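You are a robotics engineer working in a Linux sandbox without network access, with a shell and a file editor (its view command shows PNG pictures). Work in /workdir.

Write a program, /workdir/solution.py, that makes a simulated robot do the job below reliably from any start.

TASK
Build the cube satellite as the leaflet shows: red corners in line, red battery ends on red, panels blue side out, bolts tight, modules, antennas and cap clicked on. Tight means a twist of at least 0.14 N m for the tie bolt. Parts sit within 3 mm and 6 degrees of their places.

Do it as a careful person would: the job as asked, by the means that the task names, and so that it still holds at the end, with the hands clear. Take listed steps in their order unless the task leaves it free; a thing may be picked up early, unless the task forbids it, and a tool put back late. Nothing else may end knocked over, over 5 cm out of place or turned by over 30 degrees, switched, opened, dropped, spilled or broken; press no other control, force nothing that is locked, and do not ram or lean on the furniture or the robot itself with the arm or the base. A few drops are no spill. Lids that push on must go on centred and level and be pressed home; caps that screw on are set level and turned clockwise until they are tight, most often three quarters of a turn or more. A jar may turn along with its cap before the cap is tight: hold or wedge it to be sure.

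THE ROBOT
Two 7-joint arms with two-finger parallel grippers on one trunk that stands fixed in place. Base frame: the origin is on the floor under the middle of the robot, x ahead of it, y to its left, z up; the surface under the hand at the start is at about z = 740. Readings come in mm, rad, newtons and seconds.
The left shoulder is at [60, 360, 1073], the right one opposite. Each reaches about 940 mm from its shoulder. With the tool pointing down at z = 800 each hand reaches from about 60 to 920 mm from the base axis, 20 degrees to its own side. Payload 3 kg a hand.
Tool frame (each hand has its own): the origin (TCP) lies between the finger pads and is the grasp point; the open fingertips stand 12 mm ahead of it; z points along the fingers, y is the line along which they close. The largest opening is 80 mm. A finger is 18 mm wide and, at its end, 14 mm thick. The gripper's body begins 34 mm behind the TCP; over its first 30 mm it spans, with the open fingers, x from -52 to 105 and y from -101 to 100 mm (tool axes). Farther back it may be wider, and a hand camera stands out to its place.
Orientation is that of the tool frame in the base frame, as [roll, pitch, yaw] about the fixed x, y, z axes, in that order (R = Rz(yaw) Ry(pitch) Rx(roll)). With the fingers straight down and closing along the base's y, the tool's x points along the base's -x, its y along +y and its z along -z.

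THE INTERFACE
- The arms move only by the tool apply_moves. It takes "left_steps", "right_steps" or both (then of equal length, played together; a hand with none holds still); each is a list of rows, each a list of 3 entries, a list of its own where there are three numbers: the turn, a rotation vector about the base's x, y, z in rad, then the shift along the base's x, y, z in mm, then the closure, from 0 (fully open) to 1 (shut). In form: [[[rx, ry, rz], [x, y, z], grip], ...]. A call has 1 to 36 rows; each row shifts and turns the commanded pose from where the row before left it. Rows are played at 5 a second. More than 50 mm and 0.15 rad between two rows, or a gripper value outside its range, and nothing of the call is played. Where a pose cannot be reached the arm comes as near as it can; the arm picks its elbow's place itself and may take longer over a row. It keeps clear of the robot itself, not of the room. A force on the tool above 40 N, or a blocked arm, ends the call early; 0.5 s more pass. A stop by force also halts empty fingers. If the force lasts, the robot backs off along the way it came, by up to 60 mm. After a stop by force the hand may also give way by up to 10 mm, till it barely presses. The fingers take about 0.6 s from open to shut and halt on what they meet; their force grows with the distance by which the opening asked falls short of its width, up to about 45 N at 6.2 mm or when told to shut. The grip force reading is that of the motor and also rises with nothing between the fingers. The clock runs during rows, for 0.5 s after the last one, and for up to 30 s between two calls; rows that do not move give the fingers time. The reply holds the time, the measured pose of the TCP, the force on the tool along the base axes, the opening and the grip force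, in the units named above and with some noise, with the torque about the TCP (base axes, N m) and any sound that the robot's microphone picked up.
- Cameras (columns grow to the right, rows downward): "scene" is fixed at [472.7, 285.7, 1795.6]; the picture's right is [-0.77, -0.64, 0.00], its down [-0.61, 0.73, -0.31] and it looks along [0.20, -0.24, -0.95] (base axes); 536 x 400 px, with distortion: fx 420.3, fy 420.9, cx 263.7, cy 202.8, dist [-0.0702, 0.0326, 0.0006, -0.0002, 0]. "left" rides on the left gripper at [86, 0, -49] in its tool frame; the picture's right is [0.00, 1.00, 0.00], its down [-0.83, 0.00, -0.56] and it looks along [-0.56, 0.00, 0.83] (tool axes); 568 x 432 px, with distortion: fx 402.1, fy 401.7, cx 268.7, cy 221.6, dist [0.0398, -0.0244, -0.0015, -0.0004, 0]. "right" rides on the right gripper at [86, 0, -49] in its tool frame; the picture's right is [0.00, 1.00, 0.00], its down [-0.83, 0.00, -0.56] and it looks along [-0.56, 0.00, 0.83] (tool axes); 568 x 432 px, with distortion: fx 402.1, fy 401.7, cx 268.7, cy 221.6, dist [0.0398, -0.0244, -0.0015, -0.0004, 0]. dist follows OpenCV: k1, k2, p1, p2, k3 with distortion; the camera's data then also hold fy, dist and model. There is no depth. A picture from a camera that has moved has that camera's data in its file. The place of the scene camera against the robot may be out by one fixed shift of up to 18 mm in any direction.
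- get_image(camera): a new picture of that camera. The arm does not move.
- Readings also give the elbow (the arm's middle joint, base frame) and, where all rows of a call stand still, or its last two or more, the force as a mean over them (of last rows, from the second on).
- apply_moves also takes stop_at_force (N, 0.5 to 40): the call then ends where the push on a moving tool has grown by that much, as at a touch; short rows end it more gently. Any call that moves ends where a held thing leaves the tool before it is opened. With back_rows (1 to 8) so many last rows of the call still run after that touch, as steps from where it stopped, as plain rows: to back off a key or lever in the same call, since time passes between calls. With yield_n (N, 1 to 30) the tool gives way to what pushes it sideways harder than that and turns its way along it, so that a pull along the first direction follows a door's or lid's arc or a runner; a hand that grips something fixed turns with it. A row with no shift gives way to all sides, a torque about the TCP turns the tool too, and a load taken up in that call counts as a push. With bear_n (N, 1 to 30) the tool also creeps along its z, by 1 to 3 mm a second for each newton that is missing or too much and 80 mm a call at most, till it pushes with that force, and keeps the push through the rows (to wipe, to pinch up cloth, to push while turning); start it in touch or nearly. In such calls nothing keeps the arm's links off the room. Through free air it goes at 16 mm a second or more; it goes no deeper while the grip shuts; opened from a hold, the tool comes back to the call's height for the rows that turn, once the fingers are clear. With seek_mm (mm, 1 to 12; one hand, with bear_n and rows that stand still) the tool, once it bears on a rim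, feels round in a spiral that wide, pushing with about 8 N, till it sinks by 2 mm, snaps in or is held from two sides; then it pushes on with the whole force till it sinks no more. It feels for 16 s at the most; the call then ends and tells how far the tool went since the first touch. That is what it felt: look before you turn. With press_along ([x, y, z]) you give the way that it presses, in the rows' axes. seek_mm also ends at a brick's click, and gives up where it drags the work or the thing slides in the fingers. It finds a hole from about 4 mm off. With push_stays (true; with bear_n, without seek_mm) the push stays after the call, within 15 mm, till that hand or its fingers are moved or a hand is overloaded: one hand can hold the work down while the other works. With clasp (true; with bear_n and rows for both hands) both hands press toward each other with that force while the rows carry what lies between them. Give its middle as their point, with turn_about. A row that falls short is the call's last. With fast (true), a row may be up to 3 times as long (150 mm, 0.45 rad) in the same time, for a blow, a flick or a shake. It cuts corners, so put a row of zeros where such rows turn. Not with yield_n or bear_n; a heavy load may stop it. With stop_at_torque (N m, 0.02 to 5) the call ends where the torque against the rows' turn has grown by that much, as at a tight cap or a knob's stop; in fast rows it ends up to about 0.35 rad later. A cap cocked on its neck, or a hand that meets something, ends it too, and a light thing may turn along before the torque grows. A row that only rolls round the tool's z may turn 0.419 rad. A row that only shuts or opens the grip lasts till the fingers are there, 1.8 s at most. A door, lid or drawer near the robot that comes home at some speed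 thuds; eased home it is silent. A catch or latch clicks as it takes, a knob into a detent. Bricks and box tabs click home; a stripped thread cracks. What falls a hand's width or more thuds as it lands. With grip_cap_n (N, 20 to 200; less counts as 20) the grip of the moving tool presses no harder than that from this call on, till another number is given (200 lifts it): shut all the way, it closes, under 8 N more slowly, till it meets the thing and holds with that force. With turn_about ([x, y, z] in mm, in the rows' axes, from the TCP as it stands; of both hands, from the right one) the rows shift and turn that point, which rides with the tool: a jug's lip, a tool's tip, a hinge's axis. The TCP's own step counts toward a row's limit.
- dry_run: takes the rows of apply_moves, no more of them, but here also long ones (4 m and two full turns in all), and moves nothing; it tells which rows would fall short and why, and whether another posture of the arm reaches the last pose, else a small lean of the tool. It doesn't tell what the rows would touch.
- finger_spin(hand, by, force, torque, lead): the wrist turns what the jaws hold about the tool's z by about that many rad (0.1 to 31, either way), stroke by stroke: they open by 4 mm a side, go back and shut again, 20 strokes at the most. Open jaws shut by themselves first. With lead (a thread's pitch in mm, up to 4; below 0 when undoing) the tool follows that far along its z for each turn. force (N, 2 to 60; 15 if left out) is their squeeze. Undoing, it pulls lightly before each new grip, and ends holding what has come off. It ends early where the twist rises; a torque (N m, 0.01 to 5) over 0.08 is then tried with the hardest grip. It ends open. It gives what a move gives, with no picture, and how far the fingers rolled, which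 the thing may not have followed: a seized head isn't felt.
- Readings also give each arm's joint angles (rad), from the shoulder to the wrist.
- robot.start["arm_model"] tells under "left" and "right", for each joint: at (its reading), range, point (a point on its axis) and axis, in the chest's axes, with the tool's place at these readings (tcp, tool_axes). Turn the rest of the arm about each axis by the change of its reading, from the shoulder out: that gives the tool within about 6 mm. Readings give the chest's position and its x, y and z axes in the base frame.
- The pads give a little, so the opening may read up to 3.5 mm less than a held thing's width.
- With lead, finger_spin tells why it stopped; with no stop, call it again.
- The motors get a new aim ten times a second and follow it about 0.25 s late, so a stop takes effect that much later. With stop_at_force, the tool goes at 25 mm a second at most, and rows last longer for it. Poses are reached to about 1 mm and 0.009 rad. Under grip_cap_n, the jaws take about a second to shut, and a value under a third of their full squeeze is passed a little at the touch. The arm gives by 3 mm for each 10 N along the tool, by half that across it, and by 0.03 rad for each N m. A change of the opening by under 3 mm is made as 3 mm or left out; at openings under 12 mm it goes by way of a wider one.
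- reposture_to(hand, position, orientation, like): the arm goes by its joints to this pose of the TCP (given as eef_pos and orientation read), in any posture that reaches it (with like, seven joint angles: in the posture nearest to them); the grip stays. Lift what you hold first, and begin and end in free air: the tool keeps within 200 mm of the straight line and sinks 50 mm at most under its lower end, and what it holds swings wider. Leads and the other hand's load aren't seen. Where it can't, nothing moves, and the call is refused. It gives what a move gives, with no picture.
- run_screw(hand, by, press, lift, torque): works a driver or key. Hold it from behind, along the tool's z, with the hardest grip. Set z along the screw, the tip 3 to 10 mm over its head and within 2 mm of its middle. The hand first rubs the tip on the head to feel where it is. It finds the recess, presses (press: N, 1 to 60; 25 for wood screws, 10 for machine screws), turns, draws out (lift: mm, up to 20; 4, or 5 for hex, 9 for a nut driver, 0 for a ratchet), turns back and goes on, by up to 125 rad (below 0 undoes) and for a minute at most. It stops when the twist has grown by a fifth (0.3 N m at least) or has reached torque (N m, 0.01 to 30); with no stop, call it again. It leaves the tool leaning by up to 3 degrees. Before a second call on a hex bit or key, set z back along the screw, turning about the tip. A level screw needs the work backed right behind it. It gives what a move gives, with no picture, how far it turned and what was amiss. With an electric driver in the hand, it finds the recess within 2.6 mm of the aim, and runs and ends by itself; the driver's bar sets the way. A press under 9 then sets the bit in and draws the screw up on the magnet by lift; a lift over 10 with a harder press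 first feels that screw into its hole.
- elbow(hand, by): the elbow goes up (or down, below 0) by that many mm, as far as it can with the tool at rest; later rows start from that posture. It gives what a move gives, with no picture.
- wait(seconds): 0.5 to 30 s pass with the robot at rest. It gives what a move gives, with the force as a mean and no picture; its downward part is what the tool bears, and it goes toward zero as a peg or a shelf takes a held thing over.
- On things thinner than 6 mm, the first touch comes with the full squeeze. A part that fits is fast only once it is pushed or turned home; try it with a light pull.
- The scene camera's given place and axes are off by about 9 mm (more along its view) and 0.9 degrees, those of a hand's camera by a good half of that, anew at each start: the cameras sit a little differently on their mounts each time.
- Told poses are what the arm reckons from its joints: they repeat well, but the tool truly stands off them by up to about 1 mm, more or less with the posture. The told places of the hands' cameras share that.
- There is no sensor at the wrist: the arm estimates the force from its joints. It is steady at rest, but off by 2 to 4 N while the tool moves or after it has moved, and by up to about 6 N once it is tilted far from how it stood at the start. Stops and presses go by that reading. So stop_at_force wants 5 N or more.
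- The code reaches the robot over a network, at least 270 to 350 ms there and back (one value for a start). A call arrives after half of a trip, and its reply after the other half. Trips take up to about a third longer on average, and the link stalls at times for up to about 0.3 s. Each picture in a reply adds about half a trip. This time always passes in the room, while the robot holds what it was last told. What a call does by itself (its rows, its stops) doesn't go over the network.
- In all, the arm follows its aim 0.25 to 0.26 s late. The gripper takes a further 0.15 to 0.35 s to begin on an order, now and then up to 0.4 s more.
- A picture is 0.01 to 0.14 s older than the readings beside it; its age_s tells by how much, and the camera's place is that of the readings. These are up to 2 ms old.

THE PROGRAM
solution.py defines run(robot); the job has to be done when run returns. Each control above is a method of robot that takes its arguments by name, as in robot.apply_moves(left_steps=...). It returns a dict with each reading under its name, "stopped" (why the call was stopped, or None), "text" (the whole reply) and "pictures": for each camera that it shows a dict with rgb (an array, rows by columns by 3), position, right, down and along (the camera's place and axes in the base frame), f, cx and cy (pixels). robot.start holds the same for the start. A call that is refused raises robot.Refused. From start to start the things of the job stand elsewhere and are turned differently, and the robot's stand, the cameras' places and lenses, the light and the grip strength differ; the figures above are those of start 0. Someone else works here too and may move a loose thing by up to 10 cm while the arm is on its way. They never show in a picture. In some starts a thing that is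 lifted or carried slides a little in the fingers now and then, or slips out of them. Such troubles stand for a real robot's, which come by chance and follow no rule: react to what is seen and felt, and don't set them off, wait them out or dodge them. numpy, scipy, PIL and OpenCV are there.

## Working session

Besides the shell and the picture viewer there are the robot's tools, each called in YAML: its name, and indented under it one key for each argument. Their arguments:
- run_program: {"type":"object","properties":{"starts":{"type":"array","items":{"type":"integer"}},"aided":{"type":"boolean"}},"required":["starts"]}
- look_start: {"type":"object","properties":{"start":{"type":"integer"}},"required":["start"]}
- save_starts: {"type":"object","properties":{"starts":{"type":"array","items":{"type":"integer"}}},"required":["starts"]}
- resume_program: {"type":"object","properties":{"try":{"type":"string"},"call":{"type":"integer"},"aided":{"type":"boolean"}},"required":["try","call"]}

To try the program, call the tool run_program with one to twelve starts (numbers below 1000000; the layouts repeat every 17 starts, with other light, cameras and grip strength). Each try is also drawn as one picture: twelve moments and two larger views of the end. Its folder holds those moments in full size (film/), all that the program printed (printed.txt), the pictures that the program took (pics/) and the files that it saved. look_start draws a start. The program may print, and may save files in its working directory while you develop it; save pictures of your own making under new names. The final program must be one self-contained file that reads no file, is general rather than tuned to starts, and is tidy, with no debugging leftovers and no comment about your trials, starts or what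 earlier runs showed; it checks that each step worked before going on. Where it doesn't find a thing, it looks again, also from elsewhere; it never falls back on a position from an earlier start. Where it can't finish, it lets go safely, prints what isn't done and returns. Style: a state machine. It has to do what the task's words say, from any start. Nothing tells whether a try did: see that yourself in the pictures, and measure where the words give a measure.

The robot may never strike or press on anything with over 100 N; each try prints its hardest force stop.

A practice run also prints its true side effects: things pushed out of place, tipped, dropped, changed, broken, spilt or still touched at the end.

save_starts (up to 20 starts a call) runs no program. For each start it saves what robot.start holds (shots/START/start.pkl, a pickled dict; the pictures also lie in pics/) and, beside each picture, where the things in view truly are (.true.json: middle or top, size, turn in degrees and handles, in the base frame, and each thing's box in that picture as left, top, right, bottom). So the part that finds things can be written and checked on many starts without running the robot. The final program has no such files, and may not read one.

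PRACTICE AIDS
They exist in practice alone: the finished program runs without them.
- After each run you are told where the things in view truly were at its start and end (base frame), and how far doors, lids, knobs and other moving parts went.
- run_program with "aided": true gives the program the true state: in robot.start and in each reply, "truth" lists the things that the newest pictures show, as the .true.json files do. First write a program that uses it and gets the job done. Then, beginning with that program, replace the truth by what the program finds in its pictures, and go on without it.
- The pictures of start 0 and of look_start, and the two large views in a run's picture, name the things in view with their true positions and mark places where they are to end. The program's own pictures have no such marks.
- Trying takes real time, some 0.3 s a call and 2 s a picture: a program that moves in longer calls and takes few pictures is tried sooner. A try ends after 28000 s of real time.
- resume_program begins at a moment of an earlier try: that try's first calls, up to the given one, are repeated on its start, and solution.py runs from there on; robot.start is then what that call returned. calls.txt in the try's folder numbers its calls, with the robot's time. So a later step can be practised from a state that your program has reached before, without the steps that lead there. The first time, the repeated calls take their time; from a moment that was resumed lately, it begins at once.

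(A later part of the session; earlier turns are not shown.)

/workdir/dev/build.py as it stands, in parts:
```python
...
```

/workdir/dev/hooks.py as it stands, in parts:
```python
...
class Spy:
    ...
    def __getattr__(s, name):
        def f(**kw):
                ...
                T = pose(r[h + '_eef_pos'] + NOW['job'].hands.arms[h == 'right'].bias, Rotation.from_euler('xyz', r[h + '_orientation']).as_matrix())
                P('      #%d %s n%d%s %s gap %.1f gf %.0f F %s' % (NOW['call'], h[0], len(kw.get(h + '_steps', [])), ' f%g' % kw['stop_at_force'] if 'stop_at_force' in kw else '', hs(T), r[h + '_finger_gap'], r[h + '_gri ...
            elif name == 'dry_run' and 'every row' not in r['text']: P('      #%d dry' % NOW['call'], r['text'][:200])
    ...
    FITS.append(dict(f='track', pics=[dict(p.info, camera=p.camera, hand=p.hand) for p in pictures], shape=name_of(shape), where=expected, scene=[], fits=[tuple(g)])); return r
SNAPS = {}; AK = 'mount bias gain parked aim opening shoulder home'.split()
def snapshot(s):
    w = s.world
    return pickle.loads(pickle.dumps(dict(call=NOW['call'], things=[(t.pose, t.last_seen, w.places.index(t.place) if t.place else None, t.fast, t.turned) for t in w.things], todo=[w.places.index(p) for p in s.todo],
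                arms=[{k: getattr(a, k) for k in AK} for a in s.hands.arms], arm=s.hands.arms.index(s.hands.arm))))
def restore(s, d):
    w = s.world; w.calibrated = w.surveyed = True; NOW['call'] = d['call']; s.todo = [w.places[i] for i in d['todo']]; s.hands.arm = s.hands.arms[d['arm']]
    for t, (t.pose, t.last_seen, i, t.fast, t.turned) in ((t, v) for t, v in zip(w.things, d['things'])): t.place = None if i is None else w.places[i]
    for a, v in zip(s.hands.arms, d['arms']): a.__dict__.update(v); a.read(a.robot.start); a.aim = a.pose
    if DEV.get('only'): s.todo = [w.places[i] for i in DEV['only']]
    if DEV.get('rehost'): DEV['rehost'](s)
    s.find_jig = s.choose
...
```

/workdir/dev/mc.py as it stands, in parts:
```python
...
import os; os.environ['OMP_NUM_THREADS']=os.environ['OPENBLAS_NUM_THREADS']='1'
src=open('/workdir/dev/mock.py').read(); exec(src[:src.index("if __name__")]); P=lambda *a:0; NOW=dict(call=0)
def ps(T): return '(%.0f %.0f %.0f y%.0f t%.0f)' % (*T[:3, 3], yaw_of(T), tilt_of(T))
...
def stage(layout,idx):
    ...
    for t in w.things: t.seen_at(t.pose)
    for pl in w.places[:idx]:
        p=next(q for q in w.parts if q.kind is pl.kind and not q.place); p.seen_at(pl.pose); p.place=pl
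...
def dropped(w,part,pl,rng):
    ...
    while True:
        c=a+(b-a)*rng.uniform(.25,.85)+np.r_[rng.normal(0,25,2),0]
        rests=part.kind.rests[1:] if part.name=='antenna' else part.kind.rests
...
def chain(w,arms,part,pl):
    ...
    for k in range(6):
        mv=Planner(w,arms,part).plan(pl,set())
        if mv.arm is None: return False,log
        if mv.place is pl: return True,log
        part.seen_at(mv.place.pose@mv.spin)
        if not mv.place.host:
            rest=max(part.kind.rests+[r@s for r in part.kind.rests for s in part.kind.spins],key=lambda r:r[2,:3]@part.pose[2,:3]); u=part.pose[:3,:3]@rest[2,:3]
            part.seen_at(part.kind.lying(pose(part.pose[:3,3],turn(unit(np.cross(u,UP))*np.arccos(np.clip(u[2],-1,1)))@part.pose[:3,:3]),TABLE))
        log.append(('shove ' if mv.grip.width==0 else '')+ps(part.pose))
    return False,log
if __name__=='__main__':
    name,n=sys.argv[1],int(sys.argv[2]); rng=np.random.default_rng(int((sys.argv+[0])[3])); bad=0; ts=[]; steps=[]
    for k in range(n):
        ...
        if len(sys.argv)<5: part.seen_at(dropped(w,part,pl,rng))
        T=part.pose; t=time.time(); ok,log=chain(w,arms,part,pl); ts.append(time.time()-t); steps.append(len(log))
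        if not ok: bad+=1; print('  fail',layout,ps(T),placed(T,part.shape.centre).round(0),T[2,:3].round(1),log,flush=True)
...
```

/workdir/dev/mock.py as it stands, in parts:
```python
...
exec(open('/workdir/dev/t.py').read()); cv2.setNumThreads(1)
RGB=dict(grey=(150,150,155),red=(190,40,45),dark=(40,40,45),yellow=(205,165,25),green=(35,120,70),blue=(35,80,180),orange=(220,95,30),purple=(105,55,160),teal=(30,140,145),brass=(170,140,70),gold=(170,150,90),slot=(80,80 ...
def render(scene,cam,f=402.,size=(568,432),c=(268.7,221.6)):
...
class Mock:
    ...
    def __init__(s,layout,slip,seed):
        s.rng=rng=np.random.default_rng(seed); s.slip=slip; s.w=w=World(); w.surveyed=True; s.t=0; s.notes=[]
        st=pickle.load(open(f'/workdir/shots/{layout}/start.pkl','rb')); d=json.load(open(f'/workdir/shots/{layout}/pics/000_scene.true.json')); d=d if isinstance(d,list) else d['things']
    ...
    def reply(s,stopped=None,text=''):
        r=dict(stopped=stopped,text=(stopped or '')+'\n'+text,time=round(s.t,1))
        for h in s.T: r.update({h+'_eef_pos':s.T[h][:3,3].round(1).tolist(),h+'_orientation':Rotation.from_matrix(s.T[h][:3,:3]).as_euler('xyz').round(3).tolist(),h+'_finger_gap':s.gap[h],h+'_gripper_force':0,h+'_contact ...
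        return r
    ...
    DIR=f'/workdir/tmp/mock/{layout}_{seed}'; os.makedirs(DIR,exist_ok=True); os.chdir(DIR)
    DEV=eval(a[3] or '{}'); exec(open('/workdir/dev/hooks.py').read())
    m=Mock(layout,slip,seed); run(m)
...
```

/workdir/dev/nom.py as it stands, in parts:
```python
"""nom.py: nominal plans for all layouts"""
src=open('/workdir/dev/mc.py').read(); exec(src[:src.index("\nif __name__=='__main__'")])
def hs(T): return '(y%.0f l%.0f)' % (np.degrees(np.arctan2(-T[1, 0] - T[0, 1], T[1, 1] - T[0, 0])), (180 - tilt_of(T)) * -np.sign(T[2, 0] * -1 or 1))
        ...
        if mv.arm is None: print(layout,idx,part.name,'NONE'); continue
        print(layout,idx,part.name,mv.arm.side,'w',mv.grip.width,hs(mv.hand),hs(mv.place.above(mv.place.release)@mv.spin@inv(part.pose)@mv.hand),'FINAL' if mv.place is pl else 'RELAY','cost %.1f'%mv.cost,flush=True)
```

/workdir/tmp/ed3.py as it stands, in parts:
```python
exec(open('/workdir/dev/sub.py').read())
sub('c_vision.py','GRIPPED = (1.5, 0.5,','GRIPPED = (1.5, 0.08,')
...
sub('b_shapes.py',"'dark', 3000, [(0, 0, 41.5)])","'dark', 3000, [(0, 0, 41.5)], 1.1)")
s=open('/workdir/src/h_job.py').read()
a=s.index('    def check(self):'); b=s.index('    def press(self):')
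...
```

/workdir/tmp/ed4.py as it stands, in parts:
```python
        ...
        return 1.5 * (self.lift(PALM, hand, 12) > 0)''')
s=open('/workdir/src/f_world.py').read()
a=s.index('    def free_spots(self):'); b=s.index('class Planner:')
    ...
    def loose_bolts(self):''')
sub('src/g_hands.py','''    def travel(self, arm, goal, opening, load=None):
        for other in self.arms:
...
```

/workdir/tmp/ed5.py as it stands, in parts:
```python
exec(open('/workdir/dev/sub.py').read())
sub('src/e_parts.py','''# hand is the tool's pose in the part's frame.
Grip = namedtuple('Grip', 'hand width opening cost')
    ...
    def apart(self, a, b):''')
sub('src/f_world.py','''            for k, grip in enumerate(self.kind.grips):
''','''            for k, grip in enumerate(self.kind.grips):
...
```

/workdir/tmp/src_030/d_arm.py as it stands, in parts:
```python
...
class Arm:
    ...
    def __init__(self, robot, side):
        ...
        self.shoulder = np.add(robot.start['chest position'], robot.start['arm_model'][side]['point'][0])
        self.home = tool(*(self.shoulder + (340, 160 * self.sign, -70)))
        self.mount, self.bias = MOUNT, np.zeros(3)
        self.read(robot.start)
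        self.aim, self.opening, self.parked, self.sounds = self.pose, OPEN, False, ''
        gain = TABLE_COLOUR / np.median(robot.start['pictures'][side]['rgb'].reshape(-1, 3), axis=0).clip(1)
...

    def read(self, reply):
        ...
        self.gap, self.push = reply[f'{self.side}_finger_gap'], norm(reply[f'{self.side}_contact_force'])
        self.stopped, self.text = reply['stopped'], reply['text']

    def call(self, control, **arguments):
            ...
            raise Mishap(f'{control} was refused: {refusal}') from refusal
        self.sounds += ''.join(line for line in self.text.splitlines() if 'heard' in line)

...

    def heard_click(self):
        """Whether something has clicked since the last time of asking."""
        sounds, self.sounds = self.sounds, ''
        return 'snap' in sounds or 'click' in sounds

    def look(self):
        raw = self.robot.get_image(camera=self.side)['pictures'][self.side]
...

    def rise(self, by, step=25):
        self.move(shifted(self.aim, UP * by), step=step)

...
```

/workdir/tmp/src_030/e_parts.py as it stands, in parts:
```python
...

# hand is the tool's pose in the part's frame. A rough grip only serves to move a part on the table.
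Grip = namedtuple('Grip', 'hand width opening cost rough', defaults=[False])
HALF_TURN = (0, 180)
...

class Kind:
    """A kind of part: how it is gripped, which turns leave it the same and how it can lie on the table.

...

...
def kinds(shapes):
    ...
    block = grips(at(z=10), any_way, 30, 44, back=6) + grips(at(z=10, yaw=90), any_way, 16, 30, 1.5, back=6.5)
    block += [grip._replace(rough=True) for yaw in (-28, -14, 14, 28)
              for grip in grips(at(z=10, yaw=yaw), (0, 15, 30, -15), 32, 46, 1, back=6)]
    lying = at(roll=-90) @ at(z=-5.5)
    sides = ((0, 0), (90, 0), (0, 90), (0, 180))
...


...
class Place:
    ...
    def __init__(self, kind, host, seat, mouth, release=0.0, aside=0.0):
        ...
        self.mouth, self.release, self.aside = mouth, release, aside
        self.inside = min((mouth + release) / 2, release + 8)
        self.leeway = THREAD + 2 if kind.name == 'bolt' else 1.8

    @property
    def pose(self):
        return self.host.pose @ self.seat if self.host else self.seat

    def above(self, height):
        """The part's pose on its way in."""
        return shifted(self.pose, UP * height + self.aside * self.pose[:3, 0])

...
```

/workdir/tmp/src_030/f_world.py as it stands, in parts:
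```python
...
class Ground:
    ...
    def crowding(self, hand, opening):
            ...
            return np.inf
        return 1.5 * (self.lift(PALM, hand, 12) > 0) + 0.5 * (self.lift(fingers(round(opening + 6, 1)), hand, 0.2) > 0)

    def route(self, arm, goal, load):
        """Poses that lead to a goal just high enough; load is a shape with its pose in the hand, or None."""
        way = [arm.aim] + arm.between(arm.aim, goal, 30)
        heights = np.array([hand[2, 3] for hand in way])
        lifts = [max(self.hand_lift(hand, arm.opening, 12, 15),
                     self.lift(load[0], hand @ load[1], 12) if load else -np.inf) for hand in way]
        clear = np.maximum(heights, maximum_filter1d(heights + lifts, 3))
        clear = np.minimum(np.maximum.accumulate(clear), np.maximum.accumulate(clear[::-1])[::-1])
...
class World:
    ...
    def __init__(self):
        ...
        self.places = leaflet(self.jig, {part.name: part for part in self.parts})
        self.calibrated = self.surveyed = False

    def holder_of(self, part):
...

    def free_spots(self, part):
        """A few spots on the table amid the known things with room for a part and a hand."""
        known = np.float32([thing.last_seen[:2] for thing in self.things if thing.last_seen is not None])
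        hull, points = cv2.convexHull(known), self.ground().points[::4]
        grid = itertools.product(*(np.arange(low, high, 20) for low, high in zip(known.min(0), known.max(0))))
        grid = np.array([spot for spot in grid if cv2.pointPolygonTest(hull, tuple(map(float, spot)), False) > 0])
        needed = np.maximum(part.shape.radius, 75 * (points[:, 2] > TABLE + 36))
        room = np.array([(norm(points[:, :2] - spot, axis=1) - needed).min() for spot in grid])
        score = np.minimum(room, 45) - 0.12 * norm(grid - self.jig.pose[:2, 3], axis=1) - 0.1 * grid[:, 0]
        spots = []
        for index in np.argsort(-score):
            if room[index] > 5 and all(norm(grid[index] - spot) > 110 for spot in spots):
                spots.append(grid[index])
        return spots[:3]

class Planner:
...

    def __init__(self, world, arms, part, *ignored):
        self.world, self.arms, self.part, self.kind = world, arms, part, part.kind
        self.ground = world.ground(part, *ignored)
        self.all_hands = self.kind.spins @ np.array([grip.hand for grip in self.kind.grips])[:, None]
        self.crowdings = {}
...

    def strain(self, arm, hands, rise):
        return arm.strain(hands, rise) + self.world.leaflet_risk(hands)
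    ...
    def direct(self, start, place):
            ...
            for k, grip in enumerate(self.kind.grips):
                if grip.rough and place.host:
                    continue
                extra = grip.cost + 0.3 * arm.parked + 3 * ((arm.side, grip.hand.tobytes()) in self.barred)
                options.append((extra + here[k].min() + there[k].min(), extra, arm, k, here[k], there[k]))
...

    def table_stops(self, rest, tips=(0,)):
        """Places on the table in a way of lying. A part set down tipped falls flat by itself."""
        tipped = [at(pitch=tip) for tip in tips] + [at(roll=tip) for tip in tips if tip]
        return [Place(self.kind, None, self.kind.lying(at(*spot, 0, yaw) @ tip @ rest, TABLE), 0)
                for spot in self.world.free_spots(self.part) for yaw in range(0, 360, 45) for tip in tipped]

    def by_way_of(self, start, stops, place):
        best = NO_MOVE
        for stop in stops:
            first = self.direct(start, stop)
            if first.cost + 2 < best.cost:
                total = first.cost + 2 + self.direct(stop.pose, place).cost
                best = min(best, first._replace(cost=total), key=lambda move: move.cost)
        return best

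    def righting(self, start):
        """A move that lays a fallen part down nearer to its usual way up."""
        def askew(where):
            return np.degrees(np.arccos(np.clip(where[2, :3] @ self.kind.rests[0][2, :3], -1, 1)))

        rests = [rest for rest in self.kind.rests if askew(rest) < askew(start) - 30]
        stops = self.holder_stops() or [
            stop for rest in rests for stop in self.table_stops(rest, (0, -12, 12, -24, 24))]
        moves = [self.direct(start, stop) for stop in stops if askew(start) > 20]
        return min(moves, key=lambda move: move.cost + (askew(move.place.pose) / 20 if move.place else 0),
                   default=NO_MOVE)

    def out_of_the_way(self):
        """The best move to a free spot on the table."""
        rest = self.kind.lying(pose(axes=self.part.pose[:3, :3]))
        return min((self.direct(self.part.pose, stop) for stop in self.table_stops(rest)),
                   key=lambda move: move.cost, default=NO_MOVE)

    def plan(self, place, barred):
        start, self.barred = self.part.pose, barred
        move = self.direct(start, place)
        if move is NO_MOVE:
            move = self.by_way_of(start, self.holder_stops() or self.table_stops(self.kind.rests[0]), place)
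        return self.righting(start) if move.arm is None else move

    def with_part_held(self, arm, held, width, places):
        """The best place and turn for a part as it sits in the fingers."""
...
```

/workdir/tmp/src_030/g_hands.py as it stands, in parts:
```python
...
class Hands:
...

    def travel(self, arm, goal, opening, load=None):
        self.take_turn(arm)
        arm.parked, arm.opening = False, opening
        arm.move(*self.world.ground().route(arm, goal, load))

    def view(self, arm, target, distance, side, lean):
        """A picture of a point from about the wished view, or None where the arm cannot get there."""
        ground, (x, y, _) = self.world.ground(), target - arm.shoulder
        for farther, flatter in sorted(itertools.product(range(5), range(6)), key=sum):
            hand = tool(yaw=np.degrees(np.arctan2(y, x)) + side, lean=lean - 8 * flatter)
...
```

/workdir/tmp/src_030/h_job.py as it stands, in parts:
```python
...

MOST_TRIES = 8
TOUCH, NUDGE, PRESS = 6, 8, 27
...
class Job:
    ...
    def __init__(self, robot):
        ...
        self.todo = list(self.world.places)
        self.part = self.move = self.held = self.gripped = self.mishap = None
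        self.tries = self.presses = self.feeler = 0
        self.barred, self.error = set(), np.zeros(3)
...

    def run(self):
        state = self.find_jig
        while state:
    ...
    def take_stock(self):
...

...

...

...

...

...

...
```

```bash
cd /workdir && cat > tmp/ed1.py <<'EOF'
exec(open('/workdir/dev/sub.py').read())
# 1 release
sub('h_job.py','''        openings = [gap for gap in (grip.opening, grip.width + 6, grip.width + 3.5)
                    if ground.lift(fingers(round(gap, 1)), arm.pose, 0.3) < 0]
        arm.jaws(openings[0] if openings else grip.width + 1.5)
''','''        openings = [gap for gap in (max(grip.width + 7, 14), grip.width + 4.5, grip.width + 3)
                    if ground.lift(fingers(round(gap, 1)), arm.pose, 1) < 0]
        arm.jaws(min(openings[0], OPEN) if openings else grip.width + 2)
''')
# 2 modules
sub('h_job.py','''        if place.mouth and arm.pose[2, 3] - self.hand_at(0)[2, 3] > place.inside:
            self.feeler += 1
            if self.feeler % 7 != 2 and self.feeler < len(FEELERS):
                return self.lower
            arm.rise(self.hand_at(place.mouth + 17)[2, 3] - arm.aim[2, 3], step=6)
            return self.align if self.feeler < len(FEELERS) else self.set_aside
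        if place in self.todo and place.kind.clicks and not place.release:
            arm.move(shifted(self.hand_at(-10), shift), step=1.5, force=PRESS)
        return self.release
''','''        entered = not place.mouth or self.height < place.inside
        pushed = entered and place in self.todo and place.kind.clicks
        if pushed:
            arm.move(shifted(self.hand_at(-10), shift), step=1.5, force=PRESS)
            entered = arm.clicked or self.height < place.inside - 1
        if entered:
            return self.release
        self.feeler += 1
        if self.feeler % 7 != 2 and self.feeler < len(FEELERS) and not pushed:
            return self.lower
        arm.rise(self.hand_at(place.mouth + 17)[2, 3] - arm.aim[2, 3], step=6)
        return self.align if self.feeler < len(FEELERS) else self.set_aside
''')
sub('h_job.py','''    @property
    def loose_bolts(self):''','''    @property
    def height(self):
        """How high the held part is above its seat."""
        return self.arm.pose[2, 3] - self.hand_at(0)[2, 3]

    @property
    def loose_bolts(self):''')
sub('h_job.py','''        arm.heard_click()
        arm.move(shifted(arm.aim, UP * (above''','''        arm.clicked = False
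        arm.move(shifted(arm.aim, UP * (above''')
sub('h_job.py','self.part.fast = arm.heard_click()','self.part.fast = arm.clicked')
sub('h_job.py','''        arm.heard_click()
        force =''','''        arm.clicked = False
        force =''')
sub('h_job.py','part.fast |= arm.heard_click()','part.fast |= arm.clicked')
sub('d_arm.py','''    def heard_click(self):
        """Whether something has clicked since the last time of asking."""
        sounds, self.sounds = self.sounds, ''
        return 'snap' in sounds or 'click' in sounds

''','')
sub('d_arm.py',"""        self.sounds += ''.join(line for line in self.text.splitlines() if 'heard' in line)""","""        self.clicked |= bool(re.search('heard.*(snap|click)', self.text))""")
sub('d_arm.py',"self.aim, self.opening, self.parked, self.sounds = self.pose, OPEN, False, ''","self.aim, self.opening, self.first_joints = self.pose, OPEN, self.joints\n        self.parked = self.clicked = False")
sub('e_parts.py','self.inside = min((mouth + release) / 2, release + 8)','self.inside = min((mouth + release) / 2 + 0.6 * kind.clicks, release + 8)')
# 5 posture
sub('d_arm.py','self.home = tool(*(self.shoulder + (340, 160 * self.sign, -70)))','self.home = tool(*(self.shoulder + (575, 190 * self.sign, -70)))')
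sub('d_arm.py',"""        self.stopped, self.text = reply['stopped'], reply['text']""","""        self.joints, self.stopped, self.text = reply[f'{self.side}_joint angles'], reply['stopped'], reply['text']""")
sub('d_arm.py','''    def rise(self, by, step=25):''','''    def is_wound_up(self):
        """Whether the shoulder's joints have run far round, so that they may come to their ends."""
        return abs(self.joints[1]) > 0.3 and max(abs(self.joints[0]), abs(self.joints[2])) > 1.9

    def unwind(self):
        """Takes a posture like the first one, with the hand where it is."""
        angles = Rotation.from_matrix(self.aim[:3, :3]).as_euler('xyz')
        self.call('reposture_to', hand=self.side, position=(self.aim[:3, 3] - self.bias).tolist(),
                  orientation=angles.tolist(), like=list(self.first_joints))
        self.aim = self.pose

    def rise(self, by, step=25):''')
sub('g_hands.py','''        arm.parked, arm.opening = False, opening
        arm.move(*self.world.ground().route(arm, goal, load))
''','''        arm.parked, arm.opening = False, opening
        ground = self.world.ground()
        if arm.is_wound_up() and not load:
            arm.move(*ground.route(arm, tool(*(arm.shoulder + (540, 0, -20))), None))
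            arm.unwind()
        arm.move(*ground.route(arm, goal, load))
''')
# 6 crowding
sub('f_world.py','''        return 1.5 * (self.lift(PALM, hand, 12) > 0) + 0.5 * (self.lift(fingers(round(opening + 6, 1)), hand, 0.2) > 0)
''','''        return (1.5 * (self.lift(PALM, hand, 8) > 0)
                + 1.5 * (self.lift(fingers(round(opening, 1)), shifted(hand, -1.5 * UP), 0.2) > 0)
                + 0.5 * (self.lift(fingers(round(opening + 6, 1)), hand, 0.2) > 0))
''')
sub('dev/mock.py',"h+'_contact_force':[0,0,0]})","h+'_contact_force':[0,0,0],h+'_joint angles':[0]*7})")
sub('dev/mock.py',"slot=(80,80,85),","slot=(80,80,85),plain=(60,60,65),")
sub('dev/hooks.py',"np.round(r[h + '_contact_force']).astype(int).tolist()), *extra)","np.round(r[h + '_contact_force']).astype(int).tolist()), *(['q', np.round(r[h + '_joint angles'], 1)] if len(kw.get(h + '_steps', [])) > 12 else []), *extra)\n            elif name == 'reposture_to': P('      #%d REPOSTURE' % NOW['call'], r[kw['hand'] + '_joint angles']); NOW.setdefault('mishaps', []).append('unwind')")
sub('dev/hooks.py',"opening shoulder home'","opening shoulder home first_joints'")
EOF
python3 tmp/ed1.py && python3 dev/build.py >/dev/null; cat dev/t.py; python3 dev/nom.py 0 1 2 3 4 5 6 7 > tmp/nom_a1.txt & python3 dev/nom.py 8 9 10 11 12 13 14 15 16 > tmp/nom_b1.txt; wait; diff <(cat tmp/nom_a0.txt tmp/nom_b0.txt | sed 's/ cost.*//') <(cat tmp/nom_a1.txt tmp/nom_b1.txt| sed 's/ cost.*//') | grep '^[<>]' | sort -k2,2n -k3,3n -s
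```

```text
import pickle,glob,json,time,sys,os
for f in sorted(glob.glob('/workdir/src/[a-y]_*.py')): exec(compile(open(f).read(),f,'exec'))
np.set_printoptions(precision=2,suppress=True,linewidth=200)
def told(raw): return pose(raw['position'],np.array([raw['right'],raw['down'],raw['along']]).T)
def gain_of(raw):
    m=np.median(raw['rgb'][::4,::4].reshape(-1,3),axis=0); g=np.array([1,.97,.91])/m; return g/g.mean()
def mk(raw,gap=80,mount=MOUNT,off=0,gain=None):
    return Picture(raw,shifted(told(raw)@inv(MOUNT),-np.array(off)*np.ones(3)),mount,gain_of(raw) if gain is None else gain,gap)
def over(p,items,scene=[],z=3,pad=15,label='',size=None):
    pts=[];ok=[]
    for sh,T in items:
        e=Edges(p,sh,T,scene,2); pts.append(p.project(e.points)[0]); ok.append(e.matched())
    uv=np.vstack(pts); ok=np.concatenate(ok)
    if len(uv)==0 or pad>500: lo,hi=np.array([0,0]),p.size
    else: lo=np.clip(uv.min(0)-pad,0,None).astype(int); hi=np.minimum(uv.max(0)+pad,p.size).astype(int)
    if size: z=size/max(hi-lo)
    im=cv2.resize(np.uint8(np.clip(p.rgb*150,0,255))[lo[1]:hi[1],lo[0]:hi[0]],None,fx=z,fy=z,interpolation=cv2.INTER_CUBIC)
    for q,o in zip((uv-lo+.5)*z-.5,ok): cv2.circle(im,(int(round(q[0])),int(round(q[1]))),1,(0,255,0) if o else (255,0,255),-1)
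    im=np.ascontiguousarray(im[::-1,::-1]); cv2.putText(im,label,(3,12),0,0.45,(255,255,0),1); return im
def show(ims,cols,path='/workdir/tmp/m.png'):
    h=max(i.shape[0] for i in ims); w=max(i.shape[1] for i in ims)
    ims=[np.pad(i,((0,h-i.shape[0]),(0,w-i.shape[1]),(0,0))) for i in ims]
    while len(ims)%cols: ims.append(np.zeros_like(ims[0]))
    cv2.imwrite(path,np.vstack([np.hstack(ims[i:i+cols]) for i in range(0,len(ims),cols)])[:,:,::-1])
def fs(f): return 'none' if f.pose is None else '%s yaw %.1f tilt %.1f e %.2f c %.2f n %d'%(f.pose[:3,3],yaw_of(f.pose),tilt_of(f.pose),f.edges,f.colour,f.count)
< 0 1 cell left w 18 (y-90 l-15) (y-90 l-0) FINAL
> 0 1 cell left w 18 (y-90 l-0) (y-90 l-0) FINAL
< 0 6 purple module left w 30 (y-23 l-10) (y-0 l-10) FINAL
> 0 6 purple module left w 30 (y157 l10) (y-0 l10) FINAL
< 0 7 panel right w 2 (y-89 l30) (y180 l30) FINAL
> 0 7 panel right w 2 (y-89 l36) (y180 l36) FINAL
< 0 8 panel right w 70.4 (y180 l9) (y-0 l6) RELAY
> 0 8 panel right w 70.4 (y-0 l3) (y180 l6) RELAY
< 1 4 orange module left w 30 (y28 l-0) (y-0 l-0) FINAL
> 1 4 orange module left w 30 (y28 l-10) (y0 l-10) FINAL
< 1 6 purple module left w 30 (y15 l-10) (y0 l-10) FINAL
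> 1 6 purple module right w 30 (y15 l10) (y180 l10) FINAL
< 1 16 cap right w 29 (y-0 l-20) (y15 l-20) FINAL
> 1 16 cap right w 29 (y150 l20) (y-150 l20) FINAL
< 3 16 cap right w 29 (y-15 l20) (y-150 l20) FINAL
> 3 16 cap right w 29 (y-0 l20) (y-150 l20) FINAL
< 7 16 cap right w 29 (y15 l20) (y-150 l20) FINAL
> 7 16 cap right w 29 (y-0 l20) (y-150 l20) FINAL
< 8 16 cap right w 29 (y-0 l-20) (y15 l-20) FINAL
> 8 16 cap right w 29 (y150 l20) (y-150 l20) FINAL
< 9 4 orange module left w 32 (y-2 l-15) (y28 l-15) RELAY
> 9 4 orange module left w 32 (y-16 l-15) (y14 l-15) RELAY
< 16 16 cap right w 29 (y-30 l20) (y-150 l20) FINAL
> 16 16 cap right w 29 (y-15 l20) (y-150 l20) FINAL
```

```bash
cd /workdir && cat > tmp/q.py <<'EOF'
src=open('/workdir/dev/mc.py').read(); exec(src[:src.index("\nif __name__=='__main__'")])
def clear(g,body,h):
    for m in np.arange(0,16,.5):
        if g.lift(body,h,m)>0: return m
    return 16
for idx,layout in ((1,0),(7,0),(8,0),(9,0),(10,0),(4,0),(6,0),(16,1),(17,0),(18,0)):
    w,arms,part,pl=stage(layout,idx)
    parts=[p for p in w.parts if p.kind is pl.kind and not p.place]
    mv,part=min(((Planner(w,arms,p).plan(pl,set()),p) for p in parts),key=lambda x:x[0].cost)
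    g=w.ground(part); put=mv.place.above(mv.place.release)@mv.spin@inv(part.pose)@mv.hand
    print(idx,part.name,'cost %.1f'%mv.cost,'lean',round(180-tilt_of(mv.hand)),'palm',clear(g,PALM,mv.hand),clear(g,PALM,put),'fingers',clear(g,fingers(mv.grip.opening),mv.hand),clear(g,fingers(mv.grip.width+1.5),put))
EOF
python3 tmp/q.py; grep -h "plan panel" runs/030*/out.txt 2>/dev/null | head -0; ls -d */ ; ls tries 2>/dev/null | tail -3
```

```text
1 cell cost 1.1 lean 0 palm 9.0 16 fingers 4.5 1.5
7 panel cost 3.9 lean 36 palm 11.5 16 fingers 14.5 11.5
8 panel cost 8.3 lean 3 palm 10.0 16 fingers 16 16
9 panel cost 2.8 lean 26 palm 16 16 fingers 2.5 12.0
10 panel cost 1.0 lean 14 palm 16 16 fingers 16 13.5
4 orange module cost 5.4 lean 25 palm 6.0 16 fingers 4.5 1.0
6 purple module cost 0.5 lean 10 palm 10.5 16 fingers 6.5 3.0
16 cap cost 1.4 lean 20 palm 10.0 16 fingers 2.5 3.5
17 antenna cost 2.3 lean 29 palm 16 16 fingers 9.5 16
18 antenna cost 0.6 lean 12 palm 16 16 fingers 16 16
dev/
pics/
runs/
shots/
src/
start0/
tmp/
```

```bash
cd /workdir && cat dev/lg.py dev/snap.py dev/r.py
```

```text
import sys,re
# lg.py run from_pattern [n] [-v]: condensed log
run,pat=sys.argv[1:3]; n=int(sys.argv[3]) if len(sys.argv)>3 else 60; v='-v' in sys.argv
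L=open(f'/workdir/runs/{run}/out.txt' if not run.startswith('tmp') else f'/workdir/{run}/out.txt').read().split('\n')
i=int(pat) if pat.isdigit() else next(i for i,l in enumerate(L) if re.search(pat,l)); out=[]
for k,l in enumerate(L[i:],i):
    l=re.sub(r'stops so far: \d+, the hardest at \d+ N ?','',l); l=re.sub(r'stopped in row (\d+) \(\w+ hand\): the force on the tool changed.*',r'TOUCH row \1',l); l=re.sub(r' cpu\d+ rt\d+','',l); l=re.sub(r' \d+\.\ds$','',l)
    if not v and (l.strip().startswith('#') and not re.search('TOUCH|heard|stopped|spin|twist|reach|look',l)): continue
    if l[:1].isupper(): l='%d %s'%(k,l)
    out.append(re.sub(r' +',' ',l)[:190])
    if len(out)>=n: break
print('\n'.join(out))
"""snap.py RUN call ['extra DEV items']: build for resume"""
import sys,pickle,os
S=pickle.load(open(f'/workdir/runs/{sys.argv[1]}/snaps.pkl','rb')); c=int(sys.argv[2])
if c not in S: print(sorted(S)); sys.exit()
open('/workdir/tmp/dev.txt','w').write('import pickle\nDEV = dict(snap=%r, %s)\n'%(pickle.dumps(S[c]),sys.argv[3] if len(sys.argv)>3 else ''))
os.system('python3 /workdir/dev/build.py @/workdir/tmp/dev.txt')
exec(open('/workdir/dev/t.py').read())
@functools.lru_cache(None)
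def files_of(run):
    calls=[int(l.split()[0][1:]) for l in open(f'/workdir/runs/{run}/out.txt') if ' look ' in l and l.strip().startswith('#')]
    return dict(zip(calls,[f[:-4] for f in sorted(glob.glob(f'/workdir/runs/{run}/pics/*.png'),key=lambda f:int(os.path.basename(f).split('_')[0])) if '/000_' not in f]))
def raw_of(run,call,side=None):
    f=files_of(run)[call]
    raw=json.load(open(f+'.json')); raw['rgb']=cv2.imread(f+'.png')[:,:,::-1]; return raw
def pic_of(run,info):
    return Picture(raw_of(run,info['call']),info['hand'],inv(info['hand'])@info['camera'],info['gain'],info['gap'])
def fits_of(run): return pickle.load(open(f'/workdir/runs/{run}/fits.pkl','rb'))
W=World()
def shape_of(name):
    for t in W.things:
        if t.name==name: return t.shape
        if t.name+'+'==name: return t.full
```

```bash
cd /workdir && ls runs | tail -14 | tr '\n' ' '; cat runs/02[6-9]*/out.txt runs/030*/out.txt | grep "plan panel" | sed -E 's/.* w ([0-9.]+) pick \([^y]*(y[-0-9]+) (l[-0-9]+)\) put \([^y]*(y[-0-9]+) (l[-0-9]+)\).* (FINAL|RELAY)/\1 \4 \5 \6/' | sed 's/y-180/y180/;s/y-0/y0/' | sort | uniq -c | sort -rn | head -20
```

```text
028_start6 029_start6 030_start0 030_start1 030_start10 030_start11 030_start12 030_start13 030_start2 030_start4 030_start7 030_start8 031_start1 031_start18       9 70.4 y0 l6 RELAY
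      7 70.4 y-90 l24 FINAL
      7 2 y180 l36 FINAL
      6 70.4 y180 l36 FINAL
      4 70.4 y180 l12 FINAL
      2 70.4 y-90 l18 FINAL
      1 70.4 y90 l-36 FINAL
      1 70.4 y90 l-30 FINAL
      1 70.4 y90 l-24 FINAL
      1 70.4 y90 l-18 FINAL
      1 70.4 y180 l30 RELAY
      1 70.4 y180 l18 FINAL
      1 70.4 y-90 l42 FINAL
      1 70.4 y-90 l36 FINAL
      1 70.4 y-90 l30 FINAL
```

```bash
cd /workdir && cat > tmp/ed2.py <<'EOF'
exec(open('/workdir/dev/sub.py').read())
sub('e_parts.py','''    block += [grip._replace(rough=True) for yaw in (-28, -14, 14, 28)
              for grip in grips(at(z=10, yaw=yaw), (0, 15, 30, -15), 32, 46, 1, back=6)]
''','')
sub('e_parts.py','''# hand is the tool's pose in the part's frame. A rough grip only serves to move a part on the table.
''','''# hand is the tool's pose in the part's frame. A rough grip lets the part square up between the jaws.
''')
sub('e_parts.py','''class Kind:
''','''def rough_grips(shape, where):
    """Grips from above on a small part just as it lies, squarely or not, by its middle or near an end."""
    points, middle, options = placed(where, shape.skin), placed(where, shape.centre), []
    for yaw, along, depth in itertools.product(range(0, 180, 15), (0, -18, 18), (13, 8)):
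        frame = at(*middle[:2], max(points[:, 2].max() - depth, TABLE + 2), yaw) @ at(along)
        x, y, z = placed(inv(frame), points).T
        spanned, pinched = y[abs(x) < 9], y[(abs(x) < 9) & (z > 2)]
        if min(x.max(), -x.min()) > 6 and len(pinched) and np.ptp(pinched) > np.ptp(spanned) - 0.7:
            frame = inv(where) @ frame @ at(0, (spanned.min() + spanned.max()) / 2)
            options.append((round(np.ptp(spanned)), frame, abs(along) / 20 + 8 / depth))
    least = min([width for width, _, _ in options] + [45])
    return [grip._replace(rough=True) for width, frame, cost in options if width < least + 20
            for grip in grips(frame, (0, -15, 15, -30, 30, -42, 42), width, width + 8, cost + (width - least) / 15)]


class Kind:
''')
sub('f_world.py','''    def __init__(self, world, arms, part, *ignored):
        self.world, self.arms, self.part, self.kind = world, arms, part, part.kind
        self.ground = world.ground(part, *ignored)
''','''    def __init__(self, world, arms, part, ignored=None, kind=None):
        self.world, self.arms, self.part, self.kind = world, arms, part, kind or part.kind
        self.ground = world.ground(part, ignored)
''')
sub('f_world.py','''                if grip.rough and place.host:
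                    continue
''','')
sub('f_world.py','''    def out_of_the_way(self):
        """The best move to a free spot on the table."""
        rest = self.kind.lying(pose(axes=self.part.pose[:3, :3]))
        return min((self.direct(self.part.pose, stop) for stop in self.table_stops(rest)),
                   key=lambda move: move.cost, default=NO_MOVE)

    def plan(self, place, barred):
        start, self.barred = self.part.pose, barred
        move = self.direct(start, place)
''','''    def moves_aside(self):
        """The moves that take the part to a free spot and leave it the same way up, the best first."""
        start = self.part.pose
        rest = max(self.kind.rests, key=lambda rest: (rest[2, :3] @ self.kind.spins[:, :3, :3] @ start[2, :3]).max())
        moves = [self.direct(start, stop) for stop in self.table_stops(rest)]
        return sorted((move for move in moves if move.arm), key=lambda move: move.cost)

    def plan(self, place, start):
        move = self.direct(start, place)
''')
EOF
python3 tmp/ed2.py; sed -n 1,88p src/a_geometry.py | grep -n "def \|^[A-Z]" 
```

```text
3:Every thing is a shape of boxes and cylinders. The shapes are fitted to the
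23:X, Y, UP = np.eye(3)
24:TABLE = 740.0
27:def turn(vector):
31:def turn_of(matrix):
35:def pose(point=(0, 0, 0), axes=np.eye(3)):
41:def at(x=0.0, y=0.0, z=0.0, yaw=0.0, pitch=0.0, roll=0.0):
47:def tool(x=0.0, y=0.0, z=0.0, yaw=0.0, lean=0.0):
52:def shifted(where, by):
58:def placed(where, points):
62:def unit(vectors):
66:def nudged(where, twist, frame):
71:def apart(a, b):
77:def halfway(a, b):
81:def tilt_of(where):
85:def yaw_of(where):
```

```bash
cd /workdir && cat > tmp/ed3.py <<'EOF'
exec(open('/workdir/dev/sub.py').read())
s=open('/workdir/src/f_world.py').read()
a=s.index('    def __init__(self, world, arms, part, ignored=None'); b=s.index('    def strain(self, arm, hands, rise):')
s=s[:a]+'''    def __init__(self, world, arms, part, barred, ignored=None, rough=False):
        self.world, self.arms, self.part, self.barred = world, arms, part, barred
        self.kind = Kind(part.name, part.shape, rough_grips(part.shape, part.pose)) if rough else part.kind
        self.all_hands = self.kind.spins @ np.reshape([grip.hand for grip in self.kind.grips], (-1, 1, 4, 4))
        self.ground, self.spots, self.crowdings = world.ground(part, ignored), world.free_spots(part), {}

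'''+s[b:]
a=s.index('    def table_stops(self'); b=s.index('    def with_part_held(')
s=s[:a]+'''    def table_stops(self, rest, tips=(0,)):
        """Places on the table in a way of lying. A part set down tipped falls flat by itself."""
        tipped = [at(pitch=tip) for tip in tips] + [at(roll=tip) for tip in tips if tip]
        return [Place(self.kind, None, self.kind.lying(at(*spot, 0, yaw) @ tip @ rest, TABLE), 0)
                for spot in self.spots for yaw in range(0, 360, 45) for tip in tipped]

    def by_way_of(self, start, stops, place):
        best = NO_MOVE
        for stop in stops:
            first = self.direct(start, stop)
            if first.cost + 2 < best.cost:
                total = first.cost + 2 + self.direct(stop.pose, place).cost
                best = min(best, first._replace(cost=total), key=lambda move: move.cost)
        return best

    def righting(self, start):
        """A move that lays a fallen part down nearer to its usual way up."""
        def askew(where):
            return np.degrees(np.arccos(np.clip(where[2, :3] @ self.kind.rests[0][2, :3], -1, 1)))

        rests = [rest for rest in self.kind.rests if askew(rest) < askew(start) - 30]
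        stops = self.holder_stops() or [
            stop for rest in rests for stop in self.table_stops(rest, (0, -12, 12, -24, 24))]
        moves = [self.direct(start, stop) for stop in stops if askew(start) > 20]
        return min(moves, key=lambda move: move.cost + (askew(move.place.pose) / 20 if move.place else 0),
                   default=NO_MOVE)

    def moves_aside(self):
        """The moves that take the part to a free spot and leave it the same way up, the best first."""
        start, kind = self.part.pose, self.part.kind
        rest = max((rest @ spin for rest in kind.rests for spin in kind.spins), key=lambda rest: rest[2, :3] @ start[2, :3])
        moves = [self.direct(start, stop) for stop in self.table_stops(rest)]
        return sorted((move for move in moves if move.arm), key=lambda move: move.cost)

    def plan(self, start, place):
        """The next move that brings the part from a pose nearer to its place."""
        move = self.direct(start, place)
        if move.arm is None:
            move = self.by_way_of(start, self.holder_stops() or self.table_stops(self.kind.rests[0]), place)
        return move if move.arm else self.righting(start)

'''+s[b:]
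open('/workdir/src/f_world.py','w').write(s)

s=open('/workdir/src/h_job.py').read()
a=s.index("        plans = [(Planner(self.world"); b=s.index('    def is_home(self')
s=s[:a]+'''        holder = self.world.holder_of(parts[0])
        strays = [part for part in parts if holder and holder.seat_of(part) is None]
        plans = [(self.planner(part).plan(part.pose, self.todo[0]), part) for part in strays or parts]
        self.move, self.part = min(plans, key=lambda plan: plan[0].cost)
        return self.approach if self.move.arm else self.make_room

    def ways_out(self):
        """Yields parts with moves that help where no grip serves: the part itself, or one that is in the way."""
        world, part, place = self.world, self.part, self.todo[0]
        planner = self.planner(part)
        yield from ((part, move) for move in planner.moves_aside() if planner.plan(move.place.pose, place).arm)
        for other in world.parts:
            is_near = other.pose is not None and norm(other.last_seen - part.last_seen) < 90 + other.shape.radius
            if (is_near and other is not part and not other.place and not world.holder_of(other)
                    and self.planner(part, ignored=other).plan(part.pose, place).arm):
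                yield from ((other, move) for move in self.planner(other).moves_aside())
        yield from ((part, move) for move in self.planner(part, rough=True).moves_aside())

    def make_room(self):
        for self.part, self.move in self.ways_out():
            return self.approach
        self.part.pose = None
        self.tries += 2
        raise Mishap(f'no grip takes the {self.part.name} to its place')

'''+s[b:]
s=s.replace('Planner(self.world, self.hands.arms, part)','self.planner(part)').replace('Planner(self.world, self.hands.arms, self.part)','self.planner(self.part)').replace('Planner(self.world, self.hands.arms, bolt)','self.planner(bolt)')
open('/workdir/src/h_job.py','w').write(s)
sub('h_job.py','''    def run(self):
        state''','''    def planner(self, part, **options):
        return Planner(self.world, self.hands.arms, part, self.barred, **options)

    def run(self):
        state''')
sub('h_job.py','''        if arm.stopped or abs(arm.gap + 1 - grip.width) > 3.5:
''','''        if grip.rough and arm.gap > 2:
            grip = grip._replace(width=arm.gap + 1)
        if arm.stopped or abs(arm.gap + 1 - grip.width) > 3.5:
''')
sub('h_job.py','''        part.pose, part.fast = None, False
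        self.presses, self.feeler''','''        self.move, self.origin = self.move._replace(grip=grip), Place(part.kind, None, part.pose, 0)
        part.pose, part.fast = None, False
        self.presses, self.feeler''')
sub('h_job.py','self.part = self.move = self.held = self.gripped = self.mishap = None','self.part = self.move = self.origin = self.held = self.gripped = self.mishap = None')
sub('h_job.py','''no longer between the fingers')
        return self.align''','''no longer between the fingers')
        return self.lower if self.move.grip.rough else self.align''')
sub('h_job.py','''        if place.host in self.world.holders or place.host and place.kind.name == 'panel':
            self.part.seen_at(place.pose @ self.move.spin)
            self.tries += 0.5
            return self.choose
''','''        if not place.host or place.host in self.world.holders or place.kind.name == 'panel':
            if place.host:
                self.part.seen_at(place.pose @ self.move.spin)
            self.tries += 0.5
            return self.choose
''')
sub('h_job.py','''        stops = [stop for stop in stops if stop is not self.move.place]
        move = planner.with_part_held(self.arm, self.held, self.move.grip.width, stops)
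        self.tries += 1
''','''        for some in (stops, [] if self.world.holder_of(self.part) else [self.origin]):
            move = planner.with_part_held(self.arm, self.held, self.move.grip.width,
                                          [stop for stop in some if stop is not self.move.place])
            if move.place:
                break
        self.tries += 1
''')
sub('h_job.py','MOST_TRIES = 8','MOST_TRIES = 16')
sub('h_job.py','if move is NO_MOVE or self.tries > MOST_TRIES:','if move is NO_MOVE or self.tries > self.tries_at_pick + 4:')
sub('h_job.py','return self.carry if self.tries < MOST_TRIES - 3 else self.set_aside','return self.carry if self.tries < self.tries_at_pick + 4 else self.set_aside')
sub('h_job.py','self.presses, self.feeler, self.error = 0, 0, np.zeros(3)','self.presses, self.feeler, self.error, self.tries_at_pick = 0, 0, np.zeros(3), self.tries')
sub('h_job.py','self.tries = self.presses = self.feeler = 0','self.tries = self.tries_at_pick = self.presses = self.feeler = 0')
sub('h_job.py','''move.place, spin=move.spin), 0
''','''move.place, spin=move.spin), 0
        self.tries_at_pick = self.tries
''')
# mc
s=open('/workdir/dev/mc.py').read()
s=s.replace('''        mv=Planner(w,arms,part).plan(pl,set())
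        if mv.arm is None: return False,log
        if mv.place is pl: return True,log
        part.seen_at(mv.place.pose@mv.spin)
''','''        part=part0; mv=Planner(w,arms,part,set()).plan(part.pose,pl); how=''
        if mv.arm is None:
            j=Job.__new__(Job); j.world=w; j.part=part; j.todo=[pl]; j.barred=set(); j.hands=type('H',(),dict(arms=arms))
            part,mv=next(j.ways_out(),(part,NO_MOVE)); how='aside '+('rough ' if mv.grip and mv.grip.rough else '')+('other ' if part is not part0 else '')
        if mv.arm is None: return False,log
        if mv.place is pl: return True,log
        part.seen_at(mv.place.pose@mv.spin)
''').replace("    log=[]\n","    log=[]; part0=part\n").replace("('shove ' if mv.grip.width==0 else '')+","how+")
s=s.replace("for r in part.kind.rests for s in","for r in part.kind.rests for s in").replace("steps.append(len(log))","steps.append(len(log)); os.environ.get('V') and print('  ',ok,ps(T),log,'%.0fs'%ts[-1],flush=True)")
open('/workdir/dev/mc.py','w').write(s)
s=open('/workdir/dev/nom.py').read().replace("Planner(w,arms,p).plan(pl,set())","Planner(w,arms,p,set()).plan(p.pose,pl)"); open('/workdir/dev/nom.py','w').write(s)
EOF
python3 tmp/ed3.py; (timeout 550 python3 dev/mc.py cell 40 > tmp/a.txt 2>&1 &) ; V=1 timeout 550 python3 dev/mc.py orange 17 2>&1 | cut -c1-220; cat tmp/a.txt | cut -c1-200
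```

```text
   False (758 -27 761 y-23 t180) [] 0s
  fail 0 (758 -27 761 y-23 t180) [758. -27. 750.] [ 0.  0. -1.] []
   False (722 -6 761 y140 t180) [] 1s
  fail 1 (722 -6 761 y140 t180) [722.  -6. 750.] [ 0.  0. -1.] []
   True (671 -17 761 y-146 t180) ['(751 295 748 y0 t90)', 'aside (608 -145 748 y-29 t90)', '(748 295 740 y-135 t0)'] 7s
   True (690 -3 740 y-136 t0) ['aside rough (618 -234 740 y135 t0)'] 2s
   True (686 22 740 y21 t0) [] 0s
   False (700 -86 761 y83 t180) [] 4s
  fail 5 (700 -86 761 y83 t180) [700. -86. 750.] [ 0.  0. -1.] []
   False (691 -40 755 y38 t90) [] 2s
  fail 6 (691 -40 755 y38 t90) [698. -49. 755.] [0. 1. 0.] []
   True (680 19 755 y-2 t90) ['aside (620 -150 755 y-90 t90)'] 2s
   True (693 14 740 y-169 t0) [] 0s
   True (695 15 761 y41 t180) ['aside rough (617 -149 761 y-135 t180)', '(617 -292 748 y-90 t90)', '(617 -149 740 y135 t0)'] 9s
   False (700 -87 761 y-64 t180) [] 3s
  fail 10 (700 -87 761 y-64 t180) [700. -87. 750.] [ 0.  0. -1.] []
   False (693 -47 740 y-40 t0) [] 1s
  fail 11 (693 -47 740 y-40 t0) [693. -47. 750.] [0. 0. 1.] []
   False (700 -81 740 y-69 t0) [] 2s
  fail 12 (700 -81 740 y-69 t0) [700. -81. 750.] [0. 0. 1.] []
   True (691 -38 755 y-134 t90) ['aside rough (618 -161 755 y-90 t90)'] 3s
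   True (657 1 761 y52 t180) ['(627 -224 755 y-90 t90)', 'aside (741 276 755 y90 t90)'] 5s
   False (681 12 748 y21 t90) ['aside rough (893 244 748 y45 t90)', 'aside rough (893 204 748 y90 t90)', 'aside rough (893 304 748 y90 t90)', 'aside rough (853 344 748 y135 t90)', 'aside rough (893 244 748 y135 t90)', 'a
  fail 15 (681 12 748 y21 t90) [691.  16. 748.] [-1.  0.  0.] ['aside rough (893 244 748 y45 t90)', 'aside rough (893 204 748 y90 t90)', 'aside rough (893 304 748 y90 t90)', 'aside rough (853 344 748 y135 t90)', 'aside r
   False (730 -28 748 y111 t90) [] 2s
  fail 16 (730 -28 748 y111 t90) [726. -18. 748.] [-1.  0.  0.] []
orange failed 9 of 17 time mean 3.3 max 13.6 steps [10  3  1  2  0  0  1]
  fail 0 (754 -11 749 y12 t90) [754. -11. 749.] [-0.  1.  0.] []
  fail 7 (755 -40 749 y15 t90) [755. -39. 749.] [-0.  1.  0.] []
  fail 12 (680 -60 749 y-8 t90) [680. -60. 749.] [0. 1. 0.] []
  fail 9 (687 72 749 y-173 t90) [687.  72. 749.] [0. 1. 0.] []
```

```bash
cd /workdir && tail -1 tmp/a.txt; cat > tmp/ed4.py <<'EOF'
exec(open('/workdir/dev/sub.py').read())
sub('h_job.py','''        planner = self.planner(part)
        yield from ((part, move) for move in planner.moves_aside() if planner.plan(move.place.pose, place).arm)
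''','''        planner = self.planner(part)
        yield from ((part, move) for move in planner.moves_aside() if planner.plan(move.place.pose, place).arm)
''')
sub('h_job.py','''        yield from ((part, move) for move in self.planner(part, rough=True).moves_aside())
''','''        moves = self.planner(part, rough=True).moves_aside()
        yield from ((part, move) for move in moves if planner.plan(move.place.pose, place).arm)
''')
sub('h_job.py','''step=8)
        return self.carry

''','''step=8)
        return self.bring if part.shape.radius < 45 and self.move.place in self.todo else self.carry

    def bring(self):
        """Takes a small part to the jig low over the open table, where a fall does no harm."""
        arm, load = self.arm, (self.part.shape, self.held)
        where = arm.aim @ self.held
        front = self.world.jig.pose[:2, 3] - (140, 0)
        hand = shifted(arm.aim, np.append(front - where[:2, 3], TABLE + 24 - self.part.shape.lowest(where)))
        hand = shifted(hand, UP * max(self.world.ground().headroom(hand, 0, load), 0))
        if np.isfinite(arm.strain(hand)):
            self.hands.travel(arm, hand, 0, load, step=20)
        return self.carry

''')
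sub('f_world.py','''    def route(self, arm, goal, load):
        """Poses that lead to a goal just high enough; load is a shape with its pose in the hand, or None."""
''','''    def headroom(self, hand, opening, load):
        """How far the hand has to rise to pass; load is a shape with its pose in the hand, or None."""
        return max(self.hand_lift(hand, opening, 12, 15), self.lift(load[0], hand @ load[1], 12) if load else -np.inf)

    def route(self, arm, goal, load):
        """Poses that lead to a goal just high enough."""
''')
sub('f_world.py','''        lifts = [max(self.hand_lift(hand, arm.opening, 12, 15),
                     self.lift(load[0], hand @ load[1], 12) if load else -np.inf) for hand in way]
''','''        lifts = [self.headroom(hand, arm.opening, load) for hand in way]
''')
sub('g_hands.py','def travel(self, arm, goal, opening, load=None):','def travel(self, arm, goal, opening, load=None, step=40):')
sub('g_hands.py','        arm.move(*ground.route(arm, goal, load))','        arm.move(*ground.route(arm, goal, load), step=step)')
sub('f_world.py','''        known = np.float32([thing.last_seen[:2] for thing in self.things if thing.last_seen is not None])
        hull, points = cv2.convexHull(known), self.ground().points[::4]
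        grid = itertools.product(*(np.arange(low, high, 20) for low, high in zip(known.min(0), known.max(0))))
        grid = np.array([spot for spot in grid if cv2.pointPolygonTest(hull, tuple(map(float, spot)), False) > 0])
        needed''','''        grid, points = self.area, self.ground(part).points[::4]
        needed''')
sub('f_world.py','''        score = np.minimum(room, 45) - 0.12''','''        score = np.minimum(room, 70) - 0.12''')
sub('f_world.py','''> 110 for spot in spots):
                spots.append(grid[index])
        return spots[:3]''','''> 90 for spot in spots):
                spots.append(grid[index])
        return spots[:4]''')
sub('f_world.py','''    def free_spots(self, part):
        """A few spots on the table amid the known things with room for a part and a hand."""''','''    def mark_area(self):
        """Notes a grid of spots that are surely on the table, as they lie amid the things found on it."""
        known = np.float32([thing.last_seen[:2] for thing in self.things if thing.last_seen is not None])
        hull = cv2.convexHull(known)
        grid = itertools.product(*(np.arange(low, high, 20) for low, high in zip(known.min(0), known.max(0))))
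        self.area = np.array([spot for spot in grid if cv2.pointPolygonTest(hull, tuple(map(float, spot)), True) > -25])

    def free_spots(self, part):
        """A few spots on the table with room for a part and a hand."""''')
sub('f_world.py','''        self.calibrated = self.surveyed = False
''','''        self.calibrated, self.area = False, None

    @property
    def surveyed(self):
        return self.area is not None
''')
sub('h_job.py','''        self.world.surveyed, self.tries = True, 0
''','''        self.world.mark_area()
        self.tries = 0
''')
sub('dev/mock.py','w.surveyed=True; ','w.area=0; ')
sub('dev/hooks.py','w.calibrated = w.surveyed = True;',"w.calibrated = True; w.area = d.get('area');")
sub('dev/hooks.py',"    if DEV.get('only'): s.todo = [w.places[i] for i in DEV['only']]\n","    if w.area is None: w.mark_area()\n    if DEV.get('only'): s.todo = [w.places[i] for i in DEV['only']]\n")
sub('dev/hooks.py',"dict(call=NOW['call'], things=","dict(call=NOW['call'], area=w.area, things=")
sub('dev/mc.py',"    for pl in w.places[:idx]:","    w.mark_area()\n    for pl in w.places[:idx]:")
sub('dev/mc.py',"c=a+(b-a)*rng.uniform(.25,.85)+np.r_[rng.normal(0,25,2),0]","p=np.array([630,100,0]); c=(a+(p-a)*rng.uniform(0,1) if rng.random()<.7 else p+(b-p)*rng.uniform(0,.6))+np.r_[rng.normal(0,18,2),0]")
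EOF
python3 tmp/ed4.py; (timeout 550 python3 dev/mc.py cell 40 > tmp/a.txt 2>&1;timeout 550 python3 dev/mc.py cell2 30 >> tmp/a.txt 2>&1 ) & timeout 550 python3 dev/mc.py orange 34 2>&1 | cut -c1-220; wait; cat tmp/a.txt | cut -c1-200
```

```text
cell failed 4 of 40 time mean 0.9 max 1.6 steps [13 26  1]
orange failed 0 of 34 time mean 4.4 max 16.6 steps [ 8  9 13  4]
cell failed 0 of 40 time mean 0.3 max 3.5 steps [27 13]
cell2 failed 0 of 30 time mean 0.3 max 2.2 steps [20 10]
```

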